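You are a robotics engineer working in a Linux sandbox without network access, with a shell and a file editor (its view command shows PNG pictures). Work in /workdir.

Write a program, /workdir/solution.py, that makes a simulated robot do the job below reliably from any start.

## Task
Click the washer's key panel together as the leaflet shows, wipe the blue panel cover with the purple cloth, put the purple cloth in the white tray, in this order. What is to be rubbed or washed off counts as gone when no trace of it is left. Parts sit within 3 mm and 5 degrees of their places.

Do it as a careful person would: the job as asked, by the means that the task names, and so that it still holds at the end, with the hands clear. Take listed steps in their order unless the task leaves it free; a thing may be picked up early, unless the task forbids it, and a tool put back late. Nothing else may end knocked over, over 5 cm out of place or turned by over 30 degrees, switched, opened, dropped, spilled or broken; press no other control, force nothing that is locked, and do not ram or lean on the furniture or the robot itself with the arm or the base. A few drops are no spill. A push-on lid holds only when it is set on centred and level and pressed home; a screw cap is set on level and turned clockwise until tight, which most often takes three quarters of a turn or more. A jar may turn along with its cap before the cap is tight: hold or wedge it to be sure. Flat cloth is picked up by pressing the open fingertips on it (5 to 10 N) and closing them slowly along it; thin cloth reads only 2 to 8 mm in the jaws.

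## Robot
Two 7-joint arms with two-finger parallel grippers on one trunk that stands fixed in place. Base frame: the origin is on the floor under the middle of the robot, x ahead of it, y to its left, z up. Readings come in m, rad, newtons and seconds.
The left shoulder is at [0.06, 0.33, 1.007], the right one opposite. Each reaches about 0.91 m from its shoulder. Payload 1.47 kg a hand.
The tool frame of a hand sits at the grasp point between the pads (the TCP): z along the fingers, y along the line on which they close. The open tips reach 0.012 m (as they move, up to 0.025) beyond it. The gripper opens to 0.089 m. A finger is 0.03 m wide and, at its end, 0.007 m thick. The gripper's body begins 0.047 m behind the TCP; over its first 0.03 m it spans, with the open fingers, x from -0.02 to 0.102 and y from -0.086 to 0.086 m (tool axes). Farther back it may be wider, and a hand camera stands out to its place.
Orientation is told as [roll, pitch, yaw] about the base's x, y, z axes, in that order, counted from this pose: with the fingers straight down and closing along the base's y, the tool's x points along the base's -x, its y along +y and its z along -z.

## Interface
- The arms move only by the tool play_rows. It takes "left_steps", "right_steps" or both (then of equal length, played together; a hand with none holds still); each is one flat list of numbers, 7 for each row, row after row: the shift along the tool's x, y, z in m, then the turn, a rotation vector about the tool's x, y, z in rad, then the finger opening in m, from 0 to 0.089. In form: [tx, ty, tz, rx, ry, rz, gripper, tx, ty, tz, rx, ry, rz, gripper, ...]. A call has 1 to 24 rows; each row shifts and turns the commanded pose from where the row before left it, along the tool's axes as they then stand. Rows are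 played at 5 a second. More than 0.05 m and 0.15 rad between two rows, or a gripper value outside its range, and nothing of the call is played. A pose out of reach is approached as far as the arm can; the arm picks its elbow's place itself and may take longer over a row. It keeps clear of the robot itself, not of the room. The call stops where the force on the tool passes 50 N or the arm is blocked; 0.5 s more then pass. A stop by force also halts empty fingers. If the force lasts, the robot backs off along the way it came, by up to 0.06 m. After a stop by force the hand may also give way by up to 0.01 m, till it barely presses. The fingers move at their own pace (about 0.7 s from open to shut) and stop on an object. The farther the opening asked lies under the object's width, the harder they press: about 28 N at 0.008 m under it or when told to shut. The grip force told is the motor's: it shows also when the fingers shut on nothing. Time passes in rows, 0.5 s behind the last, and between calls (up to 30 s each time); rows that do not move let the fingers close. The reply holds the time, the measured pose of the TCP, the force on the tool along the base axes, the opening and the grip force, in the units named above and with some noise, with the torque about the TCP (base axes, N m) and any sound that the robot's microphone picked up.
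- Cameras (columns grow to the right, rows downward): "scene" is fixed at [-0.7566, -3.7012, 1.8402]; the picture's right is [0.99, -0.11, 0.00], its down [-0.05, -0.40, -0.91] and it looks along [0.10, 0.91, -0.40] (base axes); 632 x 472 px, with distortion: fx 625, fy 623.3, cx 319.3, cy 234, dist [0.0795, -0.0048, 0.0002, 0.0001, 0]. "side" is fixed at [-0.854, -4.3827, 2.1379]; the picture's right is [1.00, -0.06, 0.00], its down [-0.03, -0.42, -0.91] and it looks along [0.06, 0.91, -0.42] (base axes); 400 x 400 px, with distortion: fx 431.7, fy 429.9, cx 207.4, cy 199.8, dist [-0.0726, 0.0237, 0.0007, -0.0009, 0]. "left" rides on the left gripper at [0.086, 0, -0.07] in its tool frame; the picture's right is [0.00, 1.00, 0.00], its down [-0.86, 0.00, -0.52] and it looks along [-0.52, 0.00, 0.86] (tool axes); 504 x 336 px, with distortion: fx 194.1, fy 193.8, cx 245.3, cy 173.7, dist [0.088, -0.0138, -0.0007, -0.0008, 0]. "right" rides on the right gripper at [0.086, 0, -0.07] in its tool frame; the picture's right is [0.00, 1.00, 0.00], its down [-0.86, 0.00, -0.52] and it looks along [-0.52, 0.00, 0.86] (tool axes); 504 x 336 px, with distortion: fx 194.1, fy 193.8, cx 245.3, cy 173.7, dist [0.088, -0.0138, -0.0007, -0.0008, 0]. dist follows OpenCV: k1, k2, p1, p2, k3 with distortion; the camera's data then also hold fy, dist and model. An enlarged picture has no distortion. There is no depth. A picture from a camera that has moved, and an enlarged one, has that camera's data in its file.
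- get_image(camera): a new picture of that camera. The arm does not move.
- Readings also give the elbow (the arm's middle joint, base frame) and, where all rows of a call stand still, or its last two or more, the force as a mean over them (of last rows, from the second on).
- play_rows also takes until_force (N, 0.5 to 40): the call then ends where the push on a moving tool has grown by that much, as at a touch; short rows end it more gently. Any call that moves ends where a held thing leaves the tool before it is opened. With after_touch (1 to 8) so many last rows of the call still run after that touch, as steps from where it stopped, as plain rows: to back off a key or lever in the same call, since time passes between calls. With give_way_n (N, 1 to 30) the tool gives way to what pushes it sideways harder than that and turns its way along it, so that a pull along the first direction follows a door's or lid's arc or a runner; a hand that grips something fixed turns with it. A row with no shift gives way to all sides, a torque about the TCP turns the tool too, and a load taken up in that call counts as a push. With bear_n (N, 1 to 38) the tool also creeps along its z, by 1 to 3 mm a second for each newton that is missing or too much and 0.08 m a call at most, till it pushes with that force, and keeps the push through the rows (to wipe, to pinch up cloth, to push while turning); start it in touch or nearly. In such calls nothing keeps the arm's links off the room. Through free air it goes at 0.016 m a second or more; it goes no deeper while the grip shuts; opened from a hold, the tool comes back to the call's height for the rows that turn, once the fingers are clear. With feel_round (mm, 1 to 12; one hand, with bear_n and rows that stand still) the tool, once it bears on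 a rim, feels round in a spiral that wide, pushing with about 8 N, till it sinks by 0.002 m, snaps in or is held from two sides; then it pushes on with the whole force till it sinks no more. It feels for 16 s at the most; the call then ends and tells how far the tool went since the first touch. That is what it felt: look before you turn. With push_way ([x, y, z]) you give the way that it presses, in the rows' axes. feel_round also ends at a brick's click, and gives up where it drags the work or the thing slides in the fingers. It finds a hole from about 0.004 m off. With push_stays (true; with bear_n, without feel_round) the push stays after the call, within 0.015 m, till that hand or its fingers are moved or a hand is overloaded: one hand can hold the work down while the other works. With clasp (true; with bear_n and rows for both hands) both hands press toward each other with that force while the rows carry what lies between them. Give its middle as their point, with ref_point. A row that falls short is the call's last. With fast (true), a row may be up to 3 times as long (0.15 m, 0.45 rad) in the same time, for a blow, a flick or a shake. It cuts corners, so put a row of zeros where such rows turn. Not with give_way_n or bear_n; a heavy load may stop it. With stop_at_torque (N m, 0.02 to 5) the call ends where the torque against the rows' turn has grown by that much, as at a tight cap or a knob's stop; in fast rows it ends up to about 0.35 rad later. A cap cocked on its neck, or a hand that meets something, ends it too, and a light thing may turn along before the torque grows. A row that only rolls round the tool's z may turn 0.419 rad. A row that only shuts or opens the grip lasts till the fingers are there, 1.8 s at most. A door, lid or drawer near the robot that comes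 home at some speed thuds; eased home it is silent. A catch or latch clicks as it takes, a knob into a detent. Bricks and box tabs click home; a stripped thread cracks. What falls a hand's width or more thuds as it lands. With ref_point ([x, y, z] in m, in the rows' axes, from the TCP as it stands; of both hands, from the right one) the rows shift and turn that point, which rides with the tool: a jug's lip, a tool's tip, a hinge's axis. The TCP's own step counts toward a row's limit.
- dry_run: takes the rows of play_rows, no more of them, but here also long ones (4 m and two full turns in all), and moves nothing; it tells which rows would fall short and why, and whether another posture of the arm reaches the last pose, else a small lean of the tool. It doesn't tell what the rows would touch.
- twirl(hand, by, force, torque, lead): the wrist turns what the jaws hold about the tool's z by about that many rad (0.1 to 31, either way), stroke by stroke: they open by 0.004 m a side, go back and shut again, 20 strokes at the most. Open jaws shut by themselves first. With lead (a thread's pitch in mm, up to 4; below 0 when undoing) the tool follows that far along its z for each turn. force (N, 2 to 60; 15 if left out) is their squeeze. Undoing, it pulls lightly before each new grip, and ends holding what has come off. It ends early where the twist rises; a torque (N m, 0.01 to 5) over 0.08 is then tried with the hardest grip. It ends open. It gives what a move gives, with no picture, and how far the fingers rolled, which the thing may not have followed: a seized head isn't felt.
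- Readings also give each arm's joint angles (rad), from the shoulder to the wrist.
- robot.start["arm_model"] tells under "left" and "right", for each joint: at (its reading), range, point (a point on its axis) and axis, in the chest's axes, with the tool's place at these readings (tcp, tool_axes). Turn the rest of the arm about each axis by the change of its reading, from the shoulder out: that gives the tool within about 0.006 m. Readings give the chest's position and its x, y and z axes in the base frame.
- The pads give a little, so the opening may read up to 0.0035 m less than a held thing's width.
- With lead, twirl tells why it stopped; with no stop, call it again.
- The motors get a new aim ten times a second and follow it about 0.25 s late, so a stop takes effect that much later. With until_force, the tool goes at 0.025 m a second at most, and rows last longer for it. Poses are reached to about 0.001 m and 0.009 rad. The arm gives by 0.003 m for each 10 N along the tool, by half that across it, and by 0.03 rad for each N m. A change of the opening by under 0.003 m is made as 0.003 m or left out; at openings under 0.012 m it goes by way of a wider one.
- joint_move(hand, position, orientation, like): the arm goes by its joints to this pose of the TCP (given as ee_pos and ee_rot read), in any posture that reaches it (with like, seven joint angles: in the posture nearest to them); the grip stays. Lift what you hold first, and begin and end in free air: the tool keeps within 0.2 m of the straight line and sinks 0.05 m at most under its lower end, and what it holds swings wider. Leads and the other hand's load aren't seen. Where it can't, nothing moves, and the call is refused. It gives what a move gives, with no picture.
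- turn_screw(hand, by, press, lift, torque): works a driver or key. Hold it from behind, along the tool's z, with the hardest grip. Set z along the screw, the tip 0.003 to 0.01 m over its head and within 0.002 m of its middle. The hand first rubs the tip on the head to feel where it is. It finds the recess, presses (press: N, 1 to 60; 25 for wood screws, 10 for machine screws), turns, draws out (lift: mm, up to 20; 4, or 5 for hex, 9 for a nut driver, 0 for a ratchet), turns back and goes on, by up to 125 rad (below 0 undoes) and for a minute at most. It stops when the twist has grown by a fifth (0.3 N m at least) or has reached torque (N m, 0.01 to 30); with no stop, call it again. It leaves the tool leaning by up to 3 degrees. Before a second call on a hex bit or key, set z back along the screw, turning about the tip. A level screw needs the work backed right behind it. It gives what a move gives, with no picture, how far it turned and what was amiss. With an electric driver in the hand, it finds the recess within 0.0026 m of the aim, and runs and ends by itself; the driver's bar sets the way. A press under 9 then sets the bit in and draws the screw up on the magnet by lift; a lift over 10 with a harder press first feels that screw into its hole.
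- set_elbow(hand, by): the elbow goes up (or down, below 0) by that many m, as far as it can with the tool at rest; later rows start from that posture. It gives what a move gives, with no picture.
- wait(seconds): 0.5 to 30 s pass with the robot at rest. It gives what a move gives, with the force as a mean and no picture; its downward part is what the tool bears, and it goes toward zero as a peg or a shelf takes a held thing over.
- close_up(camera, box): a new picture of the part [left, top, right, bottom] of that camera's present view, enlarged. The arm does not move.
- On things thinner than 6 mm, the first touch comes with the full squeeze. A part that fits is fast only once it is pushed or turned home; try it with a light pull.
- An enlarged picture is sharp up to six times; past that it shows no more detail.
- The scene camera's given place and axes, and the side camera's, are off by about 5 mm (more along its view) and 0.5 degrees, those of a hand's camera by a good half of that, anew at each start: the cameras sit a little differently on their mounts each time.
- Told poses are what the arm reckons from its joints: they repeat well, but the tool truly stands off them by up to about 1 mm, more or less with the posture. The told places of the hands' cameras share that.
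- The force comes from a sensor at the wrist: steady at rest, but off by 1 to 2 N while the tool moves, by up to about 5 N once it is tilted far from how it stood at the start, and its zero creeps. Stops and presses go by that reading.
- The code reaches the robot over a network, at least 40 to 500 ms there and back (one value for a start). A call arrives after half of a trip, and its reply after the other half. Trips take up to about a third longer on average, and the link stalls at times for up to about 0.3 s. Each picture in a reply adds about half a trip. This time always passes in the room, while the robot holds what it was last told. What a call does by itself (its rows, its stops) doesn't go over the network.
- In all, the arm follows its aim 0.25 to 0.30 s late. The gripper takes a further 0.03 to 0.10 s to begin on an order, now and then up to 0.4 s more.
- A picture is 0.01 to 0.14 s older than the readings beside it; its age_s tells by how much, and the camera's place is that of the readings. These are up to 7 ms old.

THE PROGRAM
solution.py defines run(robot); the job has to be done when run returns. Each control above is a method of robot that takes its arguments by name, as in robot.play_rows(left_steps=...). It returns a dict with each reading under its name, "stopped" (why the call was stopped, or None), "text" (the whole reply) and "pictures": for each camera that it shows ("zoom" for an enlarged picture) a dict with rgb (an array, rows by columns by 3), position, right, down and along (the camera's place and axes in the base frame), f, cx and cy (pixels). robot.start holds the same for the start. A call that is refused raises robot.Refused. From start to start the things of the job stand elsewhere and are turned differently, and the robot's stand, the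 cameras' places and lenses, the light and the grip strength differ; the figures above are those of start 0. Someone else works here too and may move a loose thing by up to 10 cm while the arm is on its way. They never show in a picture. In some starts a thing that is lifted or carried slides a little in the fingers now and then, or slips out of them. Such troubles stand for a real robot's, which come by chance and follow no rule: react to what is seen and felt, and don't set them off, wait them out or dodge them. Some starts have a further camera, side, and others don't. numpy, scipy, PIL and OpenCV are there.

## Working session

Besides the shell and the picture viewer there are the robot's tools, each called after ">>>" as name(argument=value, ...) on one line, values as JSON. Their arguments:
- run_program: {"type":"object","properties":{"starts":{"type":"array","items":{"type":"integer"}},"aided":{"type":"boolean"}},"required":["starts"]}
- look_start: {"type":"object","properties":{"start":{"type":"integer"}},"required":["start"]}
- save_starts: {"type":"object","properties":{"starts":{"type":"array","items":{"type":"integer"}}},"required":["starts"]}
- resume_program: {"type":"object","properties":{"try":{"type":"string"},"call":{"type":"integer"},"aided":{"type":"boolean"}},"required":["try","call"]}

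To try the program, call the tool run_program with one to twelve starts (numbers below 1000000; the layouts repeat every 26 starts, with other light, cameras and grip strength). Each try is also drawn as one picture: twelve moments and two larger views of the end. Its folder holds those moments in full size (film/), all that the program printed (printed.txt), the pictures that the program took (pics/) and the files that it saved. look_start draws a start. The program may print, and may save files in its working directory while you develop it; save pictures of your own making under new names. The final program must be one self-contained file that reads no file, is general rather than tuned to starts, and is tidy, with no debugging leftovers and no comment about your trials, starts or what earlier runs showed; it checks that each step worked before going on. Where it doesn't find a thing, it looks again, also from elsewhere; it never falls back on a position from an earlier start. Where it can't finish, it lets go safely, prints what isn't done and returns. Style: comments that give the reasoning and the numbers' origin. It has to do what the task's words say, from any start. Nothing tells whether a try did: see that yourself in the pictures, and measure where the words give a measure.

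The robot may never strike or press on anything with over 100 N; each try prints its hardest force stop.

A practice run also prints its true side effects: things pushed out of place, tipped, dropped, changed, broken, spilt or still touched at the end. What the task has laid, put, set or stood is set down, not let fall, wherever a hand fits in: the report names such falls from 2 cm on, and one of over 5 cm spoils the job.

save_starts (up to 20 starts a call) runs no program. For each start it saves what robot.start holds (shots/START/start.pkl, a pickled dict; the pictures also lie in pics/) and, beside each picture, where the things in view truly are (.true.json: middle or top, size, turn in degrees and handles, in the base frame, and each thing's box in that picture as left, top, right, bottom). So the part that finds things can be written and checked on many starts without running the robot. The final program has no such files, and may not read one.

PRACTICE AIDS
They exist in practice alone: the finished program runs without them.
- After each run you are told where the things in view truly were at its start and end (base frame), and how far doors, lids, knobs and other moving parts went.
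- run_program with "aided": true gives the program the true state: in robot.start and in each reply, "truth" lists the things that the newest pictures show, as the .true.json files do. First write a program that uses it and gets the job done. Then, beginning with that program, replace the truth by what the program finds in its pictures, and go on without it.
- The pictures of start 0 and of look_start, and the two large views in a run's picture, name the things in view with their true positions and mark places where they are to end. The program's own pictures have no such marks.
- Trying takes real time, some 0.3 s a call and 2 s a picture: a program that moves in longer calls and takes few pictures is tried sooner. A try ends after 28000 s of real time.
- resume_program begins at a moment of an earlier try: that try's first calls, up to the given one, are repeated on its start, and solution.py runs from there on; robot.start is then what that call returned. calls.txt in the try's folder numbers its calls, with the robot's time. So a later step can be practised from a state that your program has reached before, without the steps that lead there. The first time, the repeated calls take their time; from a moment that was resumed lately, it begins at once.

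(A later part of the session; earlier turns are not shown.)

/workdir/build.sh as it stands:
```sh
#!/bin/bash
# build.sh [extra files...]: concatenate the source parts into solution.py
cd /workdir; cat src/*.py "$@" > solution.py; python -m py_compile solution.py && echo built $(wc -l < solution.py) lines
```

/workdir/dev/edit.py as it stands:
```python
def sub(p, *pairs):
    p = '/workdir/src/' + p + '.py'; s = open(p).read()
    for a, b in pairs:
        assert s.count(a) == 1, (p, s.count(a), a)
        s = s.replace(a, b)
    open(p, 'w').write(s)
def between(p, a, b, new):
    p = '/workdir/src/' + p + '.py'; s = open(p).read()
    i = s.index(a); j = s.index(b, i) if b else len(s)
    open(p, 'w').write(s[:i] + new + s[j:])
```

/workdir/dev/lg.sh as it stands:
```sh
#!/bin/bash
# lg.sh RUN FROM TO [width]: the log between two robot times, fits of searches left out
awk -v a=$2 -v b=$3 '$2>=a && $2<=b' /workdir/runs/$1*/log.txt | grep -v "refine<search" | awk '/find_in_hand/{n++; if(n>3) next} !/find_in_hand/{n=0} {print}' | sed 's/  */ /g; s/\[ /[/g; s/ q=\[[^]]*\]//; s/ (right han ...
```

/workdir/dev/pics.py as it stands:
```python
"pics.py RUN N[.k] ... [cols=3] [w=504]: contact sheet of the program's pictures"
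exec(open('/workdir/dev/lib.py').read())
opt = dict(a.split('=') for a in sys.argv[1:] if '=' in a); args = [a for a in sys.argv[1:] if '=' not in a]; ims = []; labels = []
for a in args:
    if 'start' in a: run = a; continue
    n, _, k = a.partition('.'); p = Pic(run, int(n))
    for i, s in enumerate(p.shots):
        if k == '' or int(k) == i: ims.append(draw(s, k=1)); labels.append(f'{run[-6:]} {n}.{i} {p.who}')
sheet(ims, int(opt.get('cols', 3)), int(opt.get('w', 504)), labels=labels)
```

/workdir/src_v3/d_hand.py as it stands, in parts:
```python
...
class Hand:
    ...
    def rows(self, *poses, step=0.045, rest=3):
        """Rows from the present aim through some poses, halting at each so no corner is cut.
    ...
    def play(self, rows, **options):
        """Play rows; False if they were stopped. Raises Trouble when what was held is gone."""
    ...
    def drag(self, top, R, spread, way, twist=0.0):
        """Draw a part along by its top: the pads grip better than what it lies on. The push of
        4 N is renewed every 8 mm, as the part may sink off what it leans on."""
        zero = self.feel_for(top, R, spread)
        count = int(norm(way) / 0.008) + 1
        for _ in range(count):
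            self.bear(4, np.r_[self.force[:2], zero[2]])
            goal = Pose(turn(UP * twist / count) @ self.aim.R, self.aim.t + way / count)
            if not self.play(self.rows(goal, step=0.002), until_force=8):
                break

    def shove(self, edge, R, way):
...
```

>>> resume_program(try="runs/042_start66", call=380, aided=true)

```text
start 66: the program ran to its end; ended at 790 s after 166 calls; force stops 1, the hardest at 50 N; side effects: none; picture: runs/052_start66/film.png
truly, at the start (base frame, m): green circuit board middle [0.658, 0.096, 0.747], turned -90.0 degrees; black display block middle [0.733, -0.302, 0.746], turned -97.0 degrees; blue panel cover middle [0.576, 0.07, 0.747], turned -85.0 degrees; silver key cap middle [0.605, -0.159, 0.75], turned 157.0 degrees; silver key cap middle [0.67, -0.217, 0.75], turned -154.0 degrees; silver key cap middle [0.661, -0.39, 0.75], turned 177.0 degrees; silver key cap middle [0.638, -0.27, 0.75], turned 169.0 degrees; red key cap middle [0.561, -0.188, 0.75], turned 175.0 degrees; green key cap middle [0.644, -0.338, 0.75], turned -163.0 degrees; purple cloth middle [0.62, 0.382, 0.743], its own corners [[0.53, 0.426, 0.742], [0.531, 0.425, 0.745], [0.71, 0.421, 0.745], [0.709, 0.424, 0.742]], 56% lying open; panel tray top [0.86, 0.385, 0.744], turned -90.0 degrees; teal t-shirt middle [0.771, -0.689, 0.742], its own corners (two of the hem, then the upper outer ends) [[0.565, -0.887, 0.742], [0.518, -0.557, 0.742], [0.85, -0.424, 0.743], [0.92, -0.923, 0.743]], the middle of its top edge [0.972, -0.661, 0.742], 100% lying open
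truly, at the end (base frame, m): green circuit board middle [0.76, 0.049, 0.767], turned -90.0 degrees; black display block middle [0.76, 0.154, 0.769], turned -90.0 degrees; blue panel cover middle [0.576, 0.07, 0.747], turned -85.0 degrees; silver key cap middle [0.604, -0.159, 0.75], turned 157.0 degrees; silver key cap middle [0.661, -0.39, 0.75], turned 177.0 degrees; silver key cap middle [0.638, -0.27, 0.75], turned 169.0 degrees; red key cap middle [0.561, -0.188, 0.75], turned 175.0 degrees; green key cap middle [0.644, -0.338, 0.75], turned -163.0 degrees; purple cloth middle [0.62, 0.382, 0.743], its own corners [[0.53, 0.426, 0.742], [0.531, 0.425, 0.745], [0.71, 0.421, 0.745], [0.709, 0.424, 0.742]], 56% lying open; beige panel shell middle [0.76, 0.049, 0.764], turned -90.0 degrees; white tray middle [0.86, 0.385, 0.755], turned -90.0 degrees; leaflet middle [1.005, 0.01, 0.873], turned -77.0 degrees
[576]   the display lay beside its header and had to be slid on
[606]   the display lay beside its header and had to be slid on
[635]   the display lay beside its header and had to be slid on
[665]   the display lay beside its header and had to be slid on
[698]   the display lay beside its header and had to be slid on
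[730]   the display lay beside its header and had to be slid on
[759]   the display lay beside its header and had to be slid on
[790] Done fit_display
```

```bash
cd /workdir; grep -E "fit display refine<find|#####|50 N|force|snap" runs/052_start66/log.txt | grep -v "stopped in row" | sed 's/  */ /g; s/ q=\[[^]]*\]//' | awk '{k=$1} k!=p{if(l)print l} {l=$0;p=k} END{print l}' | cut -c1-260 | head -40; dev/lg.sh 052 735 790 200 | grep -v "fit " | head -50
```

```text
 2 546.0 L travel<measure_header n=4 p=[761. 208.2 863.8] a=[-89.9 19.9 -0.1] d=[ 0.3 -0.6 0.8] gap=88.4 F=[ 0.1 0.2 -0.5] e=0.35 stops so far: 1, the hardest at 50 N
 5 547.8 L travel<find n=5 p=[710.3 178.8 856.8] a=[-89.9 19.9 -0.1] d=[-0.3 0. -0.2] gap=88.4 F=[0.3 0.1 0.1] e=0.36 stops so far: 1, the hardest at 50 N
 8 549.6 L travel<find n=5 p=[761. 178.7 856.9] a=[-89.9 19.9 -0.1] d=[ 0.4 -0.1 -0.1] gap=88.4 F=[ 0.2 0.2 -0.1] e=0.33 stops so far: 1, the hardest at 50 N
 10 549.6 fit display refine<find [761.2 152.4 767. ] [ 7.4 -0.4 -90.1] moved [2. 0.6 5.5] [ 7.4 -0.4 -0. ] share 0.29 lost 7 n 255
 11 553.1 L travel<find n=5 p=[703.6 189.1 860.8] a=[-89.9 19.9 -0.1] d=[ 0.4 -0.1 0.4] gap=88.4 F=[ 0.3 0.1 -0.1] e=0.36 stops so far: 1, the hardest at 50 N
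 14 554.8 L travel<find n=5 p=[753.1 188.9 860.2] a=[-90. 20.4 0.1] d=[-0.1 -0.3 -0.2] gap=88.4 F=[ 0.1 0.2 -0.2] e=0.35 stops so far: 1, the hardest at 50 N
 16 554.8 fit display refine<find [751.8 164.9 764.8] [ 0.2 0. -89.9] moved [ 0. -0.1 0.5] [0.2 0. 0. ] share 0.82 lost 0 n 706
 17 559.4 L travel<feel_for n=18 p=[753.8 165.3 814.3] a=[-0.2 30.1 0.1] d=[ 0.2 0.3 -0. ] gap=49.5 F=[ 0.4 0.3 -0.4] e=0.24 stops so far: 1, the hardest at 50 N
 18 560.2 L feel_for<drag n=1 p=[753.9 165.3 814.4] a=[-0.2 30.1 0.1] d=[0.2 0.2 0.1] gap=49.5 F=[ 0.1 0.5 -0.2] e=0.24 stops so far: 1, the hardest at 50 N
 20 564.5 L feel_for<drag n=3 p=[754.3 165.1 803.9] a=[-0.2 30.1 0.1] d=[0. 0. 0.] gap=49.5 F=[ 0.4 0.3 -0.2] e=0.23 stops so far: 1, the hardest at 50 N
 21 566.1 L bear<drag n=5 p=[753.9 165.1 803.8] a=[-0.2 30.3 0.1] d=[ 0.9 -0.3 3.7] gap=49.5 F=[-0.3 0.6 4.4] e=0.23 stops so far: 1, the hardest at 50 N
 23 572.9 L wiggle<fit_display n=23 p=[753.3 161.9 803.3] a=[-0.3 30.5 0.1] d=[0.7 1.1 1.9] gap=49.5 F=[0.4 0.9 4.7] e=0.23 stops so far: 1, the hardest at 50 N
 24 574.2 L wiggle<fit_display n=4 p=[753.3 161.8 803.3] a=[-0.4 30.5 0.1] d=[ 0. -0.1 0. ] gap=49.5 F=[0.6 0.3 2.7] e=0.23 stops so far: 1, the hardest at 50 N
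 25 575.8 ##### the display lay beside its header and had to be slid on
 26 577.2 L withdraw<insist n=4 p=[753.7 162.1 829.3] a=[-0.3 30.5 0.1] d=[ 0.3 0.1 -0.5] gap=49.5 F=[ 0.3 0.5 -0.1] e=0.24 stops so far: 1, the hardest at 50 N
 27 581.0 L travel<measure_header n=16 p=[761.7 208.4 862.9] a=[-90.3 20.1 0.2] d=[0.8 0.5 0.1] gap=88.4 F=[ 0.3 0.2 -0.4] e=0.35 stops so far: 1, the hardest at 50 N
 30 582.8 L travel<find n=5 p=[702.7 189. 859.5] a=[-89.8 20. 0.2] d=[-0.6 -0.4 -0.3] gap=88.4 F=[ 0.2 -0.1 -0.2] e=0.37 stops so far: 1, the hardest at 50 N
 33 584.5 L travel<find n=5 p=[753.9 189.1 859.6] a=[-89.8 20.1 -0.1] d=[ 0.6 -0.3 -0.2] gap=88.4 F=[ 0.2 0. -0.3] e=0.35 stops so far: 1, the hardest at 50 N
 35 584.5 fit display refine<find [753.9 162.7 765.5] [ 0.3 0.1 -90.1] moved [-0. 0.1 -0. ] [0.3 0.1 0. ] share 0.78 lost 0 n 676
 36 589.1 L travel<feel_for n=18 p=[755.6 163. 815.3] a=[-0.1 29.9 -0.1] d=[-0. 0.3 -0.3] gap=49.5 F=[ 0.5 0. -0.1] e=0.24 stops so far: 1, the hardest at 50 N
 37 589.9 L feel_for<drag n=1 p=[755.7 163. 815.5] a=[-0.1 29.9 -0.1] d=[0.1 0.1 0.1] gap=49.5 F=[0.5 0. 0. ] e=0.24 stops so far: 1, the hardest at 50 N
 39 594.4 L feel_for<drag n=3 p=[756. 163. 804.1] a=[-0.1 29.9 -0.1] d=[0.1 0. 0.1] gap=49.5 F=[ 0.2 0.2 -0.2] e=0.24 stops so far: 1, the hardest at 50 N
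 40 596.0 L bear<drag n=5 p=[755.4 163.1 803.9] a=[-0.1 30.2 -0.1] d=[ 0.8 -0.2 3.9] gap=49.5 F=[ 0.2 -0.1 3.8] e=0.24 stops so far: 1, the hardest at 50 N
 42 602.6 L wiggle<fit_display n=23 p=[754.7 161.1 803.6] a=[-0.3 30.1 0. ] d=[0.9 0.2 2.2] gap=49.5 F=[0.1 0.9 4.6] e=0.24 stops so far: 1, the hardest at 50 N
 43 604.0 L wiggle<fit_display n=4 p=[754.7 161. 803.6] a=[-0.4 29.9 0. ] d=[ 0. -0.1 0. ] gap=49.5 F=[-1. 0.4 2.4] e=0.24 stops so far: 1, the hardest at 50 N
 44 605.5 ##### the display lay beside its header and had to be slid on
 45 606.9 L withdraw<insist n=4 p=[755.1 161. 830. ] a=[-0.4 30.3 -0. ] d=[0.3 0.1 0.2] gap=49.5 F=[ 0.3 0. -0.5] e=0.24 stops so far: 1, the hardest at 50 N
 46 610.7 L travel<measure_header n=16 p=[761.3 208. 862.5] a=[-90. 20. 0.4] d=[ 0.4 0.1 -0.3] gap=88.4 F=[ 0.4 0.1 -0.5] e=0.35 stops so far: 1, the hardest at 50 N
 49 612.4 L travel<find n=5 p=[703.4 187.3 860.9] a=[-89.9 20. -0.3] d=[-0.6 0.2 -0. ] gap=88.4 F=[ 0.1 -0.1 -0.2] e=0.37 stops so far: 1, the hardest at 50 N
 52 614.2 L travel<find n=5 p=[753.4 186.7 860.6] a=[-90.4 20.1 -0.1] d=[-0.6 -0.4 -0.3] gap=88.4 F=[ 0.4 0.2 -0.2] e=0.35 stops so far: 1, the hardest at 50 N
 54 614.2 fit display refine<find [753.6 161.5 765.7] [ 0.3 0. -90.5] moved [-0. 0.1 0. ] [0.3 0. 0. ] share 0.79 lost 0 n 685
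 55 618.7 L travel<feel_for n=18 p=[755.6 162. 815.5] a=[ 0. 30.2 -0.1] d=[ 0.3 0.5 -0.2] gap=49.5 F=[ 0.6 0. -0.2] e=0.24 stops so far: 1, the hardest at 50 N
 56 619.5 L feel_for<drag n=1 p=[755.6 162. 815.6] a=[ 0. 30.2 -0.1] d=[ 0.2 0.2 -0. ] gap=49.5 F=[ 0.6 0.1 -0.1] e=0.24 stops so far: 1, the hardest at 50 N
 58 624.1 L feel_for<drag n=3 p=[756.2 162.1 804.3] a=[ 0. 30.1 -0.1] d=[0.1 0. 0.1] gap=49.5 F=[0.3 0.3 0. ] e=0.24 stops so far: 1, the hardest at 50 N
 59 625.6 L bear<drag n=5 p=[755.6 161.9 804.1] a=[-0. 30.4 -0.1] d=[ 0.7 -0.5 3.7] gap=49.5 F=[-0.2 0.8 4.1] e=0.24 stops so far: 1, the hardest at 50 N
 61 632.1 L wiggle<fit_display n=23 p=[755.1 160.5 804. ] a=[-0.2 30.6 -0.1] d=[1.6 0.8 2.5] gap=49.9 F=[0.9 1.1 4.3] e=0.24 stops so far: 1, the hardest at 50 N
 62 633.5 L wiggle<fit_display n=4 p=[755.5 160.4 804.2] a=[-0.2 30.5 -0.1] d=[ 0.4 -0.1 0.2] gap=49.5 F=[-0.4 0.2 1.1] e=0.24 stops so far: 1, the hardest at 50 N
 63 635.0 ##### the display lay beside its header and had to be slid on
 64 636.4 L withdraw<insist n=4 p=[755.5 160.9 829. ] a=[-0.2 30.6 -0.1] d=[ 0.2 0.2 -0.8] gap=49.5 F=[ 0.5 0. -0.4] e=0.24 stops so far: 1, the hardest at 50 N
 65 640.2 L travel<measure_header n=16 p=[760.7 207.7 862.5] a=[-90.3 20.2 0.3] d=[-0.2 -0.2 -0.3] gap=88.4 F=[ 0.1 -0.1 -0.3] e=0.35 stops so far: 1, the hardest at 50 N
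 125 736.0 L travel<find n=5 p=[710.1 179.6 861.6] a=[-89.4 20.1 0. ] d=[-0.1 0. -0.4] gap=88.4 F=[-0.2 -0.2 -0.7] e=0.37 stops so far: 1, the hardest at 50 N
 127 736.0 PIC 22 left find<see_display [(332, 504)]
 128 737.7 L travel<find n=5 p=[759.9 179.9 862.3] a=[-89.4 20.1 0. ] d=[-0.3 0.3 0.3] gap=88.4 F=[-0.1 -0.1 -0.3] e=0.34 stops so far: 1, the hardest at 50 N
 130 737.7 PIC 23 left find<see_display [(332, 504)]
 131 742.4 L travel<feel_for n=18 p=[758.9 153.3 816.8] a=[-0.1 29.7 0.3] d=[0.3 -0.4 -0.1] gap=49.5 F=[0.1 -0.1 -0.6] e=0.24 stops so far: 1, the hardest at 50 N
 132 743.1 L feel_for<drag n=1 p=[758.9 153.3 816.8] a=[-0.1 29.7 0.3] d=[0.2 -0.2 -0.1] gap=49.5 F=[0.2 0. -0.5] e=0.24 stops so far: 1, the hardest at 50 N
 133 746.4 L touch<feel_for n=22 p=[758.7 153.2 805.6] a=[-0. 29.7 0.3] d=[0. 0. 0.] gap=49.5 F=[-0.1 -0.2 -0.2] e=0.24 stops so far: 1, the hardest at 50 N stopped in row 13
 134 747.6 L feel_for<drag n=3 p=[758.7 153.2 805.6] a=[-0. 29.7 0.3] d=[0. 0. 0.] gap=49.5 F=[0. -0.2 0. ] e=0.24 stops so far: 1, the hardest at 50 N
 135 749.2 L bear<drag n=5 p=[758.9 154.2 805.6] a=[-0. 30.1 0.2] d=[1.3 0.7 3.4] gap=49.5 F=[-0.3 0.1 2.7] e=0.24 stops so far: 1, the hardest at 50 N
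 136 750.9 L drag<fit_display n=6 p=[762.7 153. 802.9] a=[-1.1 29.8 0.2] d=[0.4 0.5 0.7] gap=49.5 F=[-0.1 0.3 1.5] e=0.24 stops so far: 1, the hardest at 50 N
 137 756.1 L wiggle<fit_display n=23 p=[760.9 153.4 802.8] a=[-1.5 30.1 0. ] d=[1.5 0.7 3.5] gap=49.5 F=[0.8 0.5 4.7] e=0.25 stops so far: 1, the hardest at 50 N
 138 757.5 L wiggle<fit_display n=4 p=[760.6 153.3 803. ] a=[-1.5 30.1 0. ] d=[-0.3 -0.1 0.2] gap=49.5 F=[-0.3 -0.1 0.6] e=0.25 stops so far: 1, the hardest at 50 N
 139 759.1 L rise<fit_display n=5 p=[760.8 153.4 822.1] a=[-1.5 30.1 0. ] d=[-0.1 0. -0.7] gap=49.5 F=[0.2 -0.2 -0.5] e=0.25 stops so far: 1, the hardest at 50 N
 139 759.1 ##### the display lay beside its header and had to be slid on
 140 760.5 L withdraw<insist n=4 p=[760.8 153.6 829.8] a=[-1.5 30.1 0. ] d=[-0. 0.2 -0. ] gap=49.5 F=[-0.1 -0.3 -0.4] e=0.25 stops so far: 1, the hardest at 50 N
 141 764.2 L travel<measure_header n=16 p=[760.7 207.4 863.4] a=[-90. 20.1 0.4] d=[0.1 -0.1 0.1] gap=88.4 F=[-0.1 -0.4 -0.8] e=0.36 stops so far: 1, the hardest at 50 N
 143 764.2 PIC 24 left measure_header<fit_display [(332, 504)]
 144 766.0 L travel<find n=5 p=[706.9 178.7 862.4] a=[-89. 20. 0.3] d=[-0.3 0.7 0.1] gap=88.4 F=[0.1 -0.2 -0.5] e=0.37 stops so far: 1, the hardest at 50 N
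 146 766.0 PIC 25 left find<see_display [(332, 504)]
 147 767.8 L travel<find n=5 p=[757.4 178.6 862.6] a=[-88.8 20.1 -0.1] d=[0.2 0.6 0.3] gap=88.4 F=[0.1 -0.3 -0.4] e=0.34 stops so far: 1, the hardest at 50 N
 149 767.8 PIC 26 left find<see_display [(332, 504)]
 150 769.9 L travel<feel_for n=6 p=[759.5 147.5 812.9] a=[-90. 20.1 -0.1] d=[0.2 0. 0.1] gap=0.0 F=[-0.4 -0.1 -0.3] e=0.33 stops so far: 1, the hardest at 50 N
 151 770.7 L feel_for<press_home n=1 p=[759.5 147.4 813.1] a=[-90. 20.1 -0.1] d=[0.1 -0.1 0.3] gap=0.0 F=[-0.2 -0.2 -0.5] e=0.33 stops so far: 1, the hardest at 50 N
 152 773.6 L touch<feel_for n=22 p=[759.5 147.2 803.6] a=[-90. 20.1 -0.1] d=[0. 0. 0.] gap=0.0 F=[-0.3 -0.5 -0.3] e=0.33 stops so far: 1, the hardest at 50 N stopped in row 12
 153 774.7 L feel_for<press_home n=3 p=[759.5 147.2 803.6] a=[-90. 20.1 -0.1] d=[0. 0. 0.] gap=0.0 F=[-0.2 -0.4 0. ] e=0.33 stops so far: 1, the hardest at 50 N
 154 776.5 L bear<press_home n=6 p=[759.2 147.2 803.4] a=[-90.1 20.2 0.4] d=[2.1 -0.5 7.1] gap=0.0 F=[-0.2 -0.3 6.9] e=0.33 stops so far: 1, the hardest at 50 N
 155 778.4 L bear<press_home n=6 p=[759. 147.4 803.2] a=[-90.2 20.3 0.9] d=[4. -0.8 13.3] gap=0.0 F=[0. -0.8 14.4] e=0.33 stops so far: 1, the hardest at 50 N
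 156 779.9 L bear<press_home n=5 p=[759. 147.7 803.1] a=[-90.2 20.3 1.1] d=[4.9 -0.3 16.1] gap=0.0 F=[0.4 -0.1 16.6] e=0.33 stops so far: 1, the hardest at 50 N
 157 781.5 L bear<press_home n=5 p=[758.9 147.4 802.1] a=[-90.3 20.4 1.3] d=[6. -1.1 19.7] gap=0.0 F=[0.2 -0.6 20.4] e=0.34 heard: snap stops so far: 1, the hardest at 50 N
 158 784.1 L bear<press_home n=10 p=[759.5 147. 802.2] a=[-90. 20. -0.1] d=[0. 0.4 0.3] gap=0.0 F=[-0.7 0.8 2.1] e=0.33 stops so far: 1, the hardest at 50 N
 159 785.5 L rise<press_home n=4 p=[759.3 146.4 816.2] a=[-90. 20.1 -0.1] d=[-0.2 -0.2 -0.7] gap=0.0 F=[-0.1 -0.3 -0.6] e=0.33 stops so far: 1, the hardest at 50 N
 160 786.8 L travel<find n=4 p=[759.1 146.5 829.5] a=[-90. 20.1 -0.1] d=[-0.3 0. -0.3] gap=0.0 F=[-0.4 -0.2 -0.5] e=0.33 stops so far: 1, the hardest at 50 N
 161 788.4 L travel<find n=5 p=[708.5 177.6 859.5] a=[-89.9 20. 0. ] d=[-0.5 -0.1 -0. ] gap=88.9 F=[-0.2 -0.4 -0.2] e=0.37 stops so far: 1, the hardest at 50 N
 163 788.4 PIC 27 left find<see_display [(332, 504)]
```

```bash
cd /workdir && grep -E "drag<fit_display|bear<drag|fit display refine<find" runs/052_start66/log.txt | sed 's/  */ /g; s/ q=\[[^]]*\]//; s/stops so far: 1, the hardest at 50 N//; s/moved.*share/share/' | awk '{k=$1} k!=p{if(l)print l} {l=$0;p=k} END{print l}' | cut -c1-190; python dev/pics.py 052 5.1 8.1 14.1 cols=3 w=504
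```

```text
 10 549.6 fit display refine<find [761.2 152.4 767. ] [ 7.4 -0.4 -90.1] share 0.29 lost 7 n 255
 16 554.8 fit display refine<find [751.8 164.9 764.8] [ 0.2 0. -89.9] share 0.82 lost 0 n 706
 21 566.1 L bear<drag n=5 p=[753.9 165.1 803.8] a=[-0.2 30.3 0.1] d=[ 0.9 -0.3 3.7] gap=49.5 F=[-0.3 0.6 4.4] e=0.23 
 22 567.7 L drag<fit_display n=7 p=[755.6 160.6 804.3] a=[-0.2 30. 0.1] d=[0. 0. 0.] gap=49.5 F=[-0.3 0.2 1. ] e=0.23  stopped in row 5 
 35 584.5 fit display refine<find [753.9 162.7 765.5] [ 0.3 0.1 -90.1] share 0.78 lost 0 n 676
 40 596.0 L bear<drag n=5 p=[755.4 163.1 803.9] a=[-0.1 30.2 -0.1] d=[ 0.8 -0.2 3.9] gap=49.5 F=[ 0.2 -0.1 3.8] e=0.24 
 41 597.4 L drag<fit_display n=7 p=[756.8 160.7 804.3] a=[-0.1 29.9 -0.1] d=[0. 0. 0.] gap=49.5 F=[0.1 0.2 0.6] e=0.24  stopped in row 4 
 54 614.2 fit display refine<find [753.6 161.5 765.7] [ 0.3 0. -90.5] share 0.79 lost 0 n 685
 59 625.6 L bear<drag n=5 p=[755.6 161.9 804.1] a=[-0. 30.4 -0.1] d=[ 0.7 -0.5 3.7] gap=49.5 F=[-0.2 0.8 4.1] e=0.24 
 60 627.0 L drag<fit_display n=7 p=[756.5 159.5 804.4] a=[ 0. 30.1 -0.1] d=[0. 0. 0.] gap=49.5 F=[-0.2 0.1 1. ] e=0.24  stopped in row 4 
 73 643.7 fit display refine<find [753. 159.9 765.5] [ 0.3 -0.1 -90.5] share 0.78 lost 0 n 674
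 78 655.1 L bear<drag n=5 p=[755.3 159.3 804. ] a=[-0.1 30.5 0. ] d=[ 1.4 -0.4 3.8] gap=49.5 F=[ 0. -0.1 4.3] e=0.24 
 79 656.6 L drag<fit_display n=7 p=[756.6 158.1 804.3] a=[-0.1 30.2 0.1] d=[0. 0. 0.] gap=49.5 F=[-0.4 0.1 0.5] e=0.24  stopped in row 4 
 92 673.4 fit display refine<find [753.1 160. 765.5] [ 0.3 -0.1 -90.5] share 0.78 lost 0 n 673
 97 685.1 L bear<drag n=5 p=[754.9 160. 804. ] a=[-0.1 30. -0.1] d=[ 0.8 -0.5 3.5] gap=49.5 F=[ 0.3 -0.3 4.1] e=0.24 
 98 687.0 L drag<fit_display n=7 p=[758.7 155.9 804.6] a=[ 0.4 29.9 -0.2] d=[-0.1 -0.7 4.1] gap=49.9 F=[-2.5 0.6 6.4] e=0.24 
 99 688.4 L bear<drag n=4 p=[758.9 155.8 804.7] a=[ 0.3 29.7 -0.2] d=[-0.8 -0.6 1.4] gap=49.9 F=[-3. 1.1 4.6] e=0.24 
 100 690.4 L drag<fit_display n=7 p=[764.6 153.1 806. ] a=[ 0.5 30. -0.2] d=[0.3 0.6 2.7] gap=49.5 F=[-0.7 1.5 4.9] e=0.24 
 112 706.0 fit display refine<find [752.1 155.6 766.3] [ 0. -0.6 -88.8] share 0.45 lost 1 n 391
 117 720.7 L bear<drag n=5 p=[760.9 156.1 805.5] a=[-0.3 30. 0.2] d=[ 1. -0.3 3.2] gap=49.5 F=[-0.2 0.7 3.2] e=0.24 
 118 722.3 L drag<fit_display n=5 p=[761.9 153.3 805.9] a=[-0.7 30.2 0.1] d=[1.3 0.8 3.6] gap=49.5 F=[-0.7 1.6 4.4] e=0.24 
 130 737.7 fit display refine<find [757. 153.6 767.1] [ 0.3 -0.2 -88.7] share 0.83 lost 0 n 717
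 135 749.2 L bear<drag n=5 p=[758.9 154.2 805.6] a=[-0. 30.1 0.2] d=[1.3 0.7 3.4] gap=49.5 F=[-0.3 0.1 2.7] e=0.24 
 136 750.9 L drag<fit_display n=6 p=[762.7 153. 802.9] a=[-1.1 29.8 0.2] d=[0.4 0.5 0.7] gap=49.5 F=[-0.1 0.3 1.5] e=0.24 
 149 767.8 fit display refine<find [759. 153.3 764.1] [ -0.1 -0. -90. ] share 0.95 lost 0 n 821
 166 790.1 fit display refine<find [758.9 153.3 762.3] [ -0.1 -0. -89.8] share 0.96 lost 0 n 832Traceback (most recent call last):
  File "/workdir/dev/pics.py", line 6, in <module>
    n, _, k = a.partition('.'); p = Pic(run, int(n))
                                    ~~~^^^^^^^^^^^^^
  File "<string>", line 8, in __init__
  File "<string>", line 5, in R_
IndexError: list index out of range
```

View /workdir/pics/a.png

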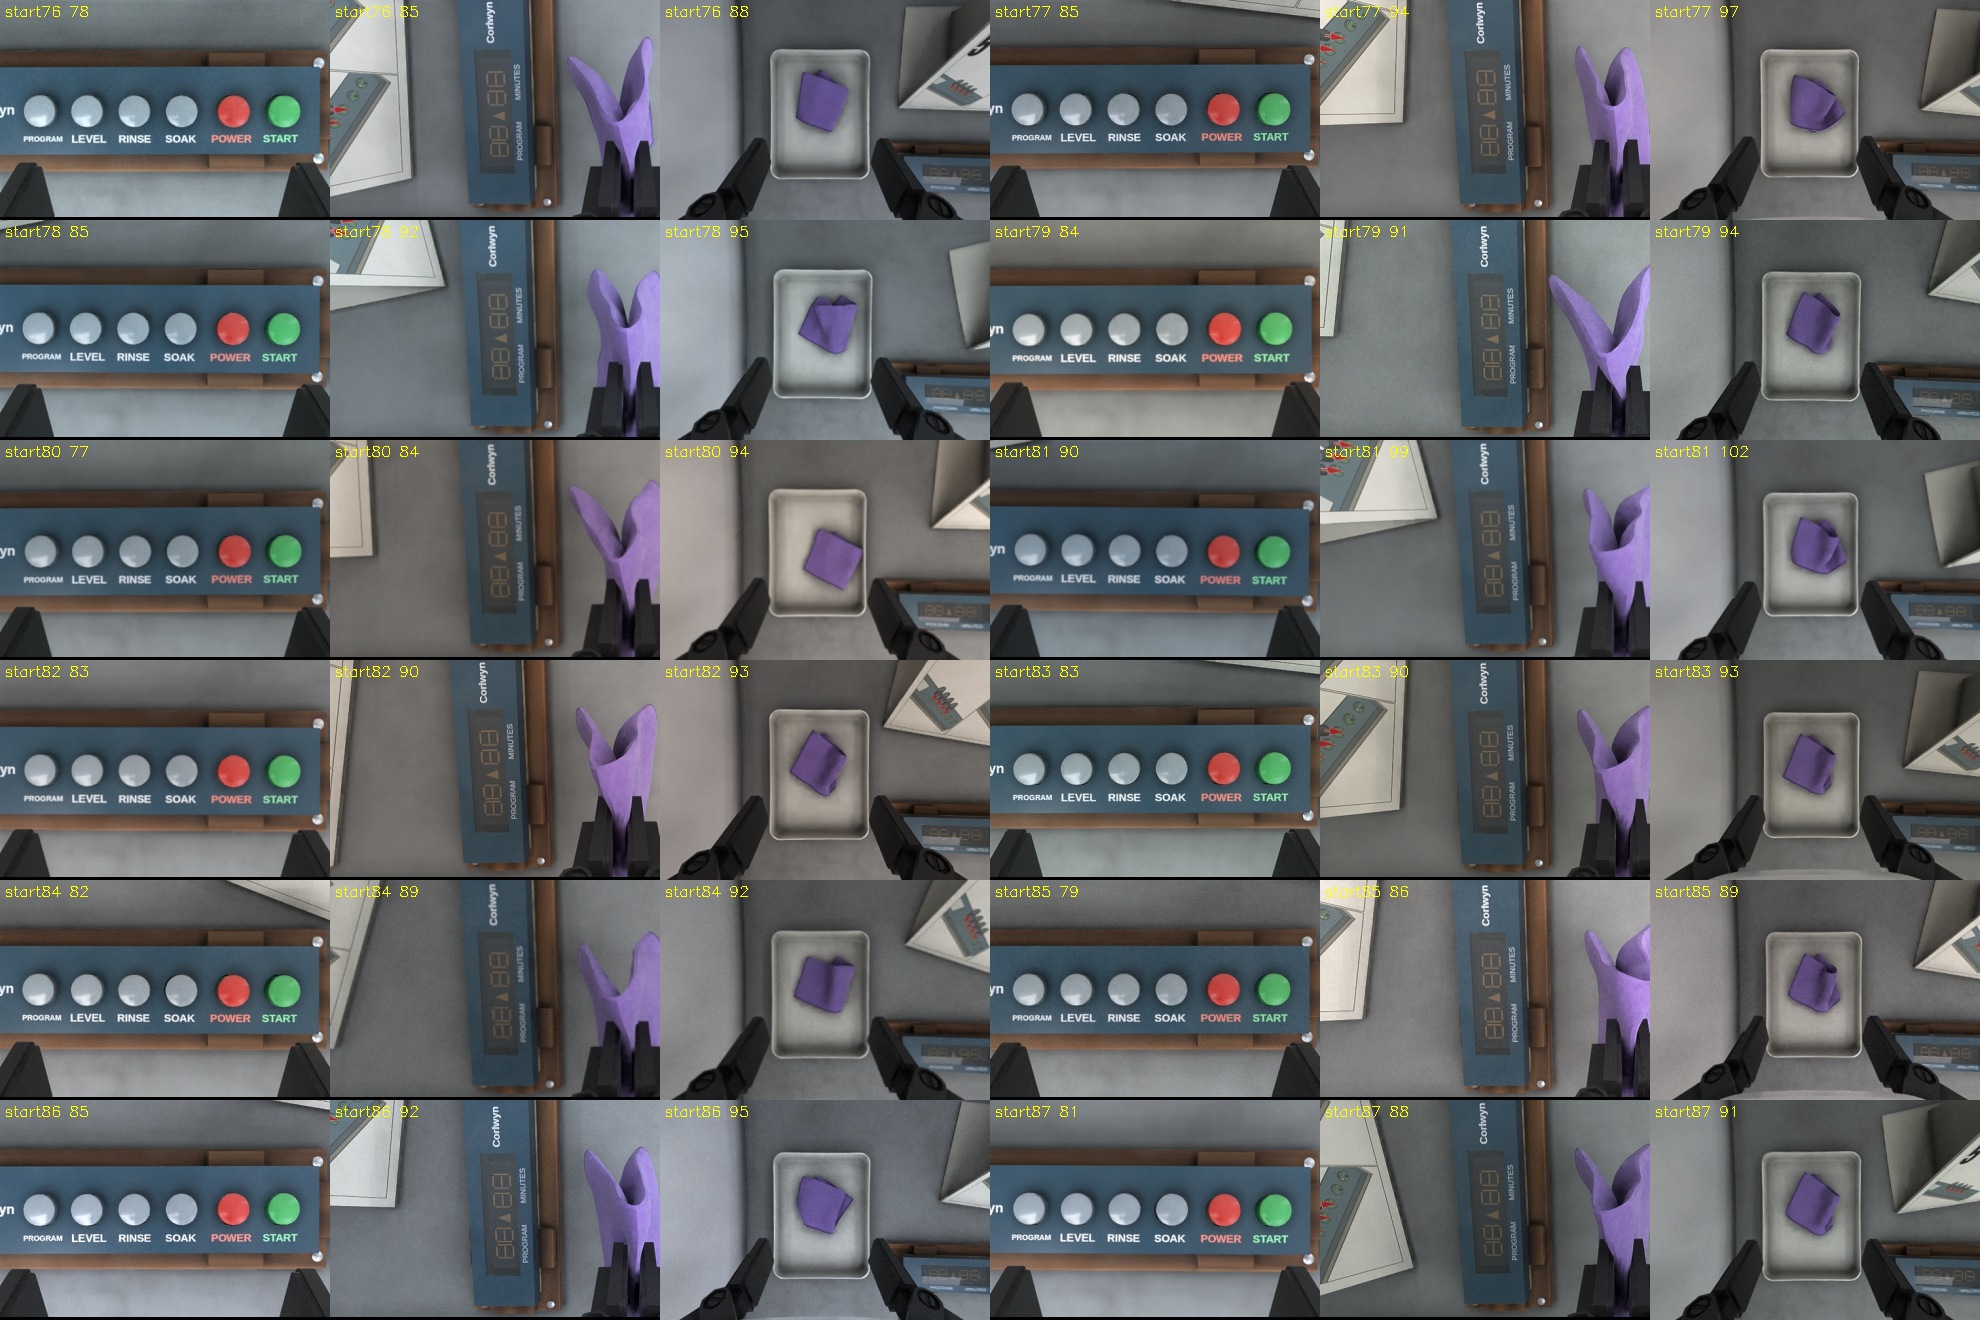

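```bash
cd /workdir && cat > dev/e51.py <<'EOF'
from edit import *
sub('d_hand', ('''            if not self.play(self.rows(goal, step=0.002), until_force=8):
                break
''', '''            self.play(self.rows(goal, step=0.002), until_force=12)
'''))
EOF
cd dev && python e51.py && cd .. && cat > dev/plan2.py <<'EOF'
LIMIT = 1000
def PLAN(rng):
    some = lambda p, a, b: [rng.randint(a, b)] if rng.random() < p else []
    return dict(board=some(0.5, 3, 12), displayR=some(0.8, 3, 24), display=some(0.6, 3, 13), cover=some(0.5, 3, 15),
                cap=some(0.7, 3, 200), cloth=some(0.5, 2, 90))
EOF
./build.sh dev/debug.py dev/stress.py dev/plan2.py
```

```text
built 1941 lines
```

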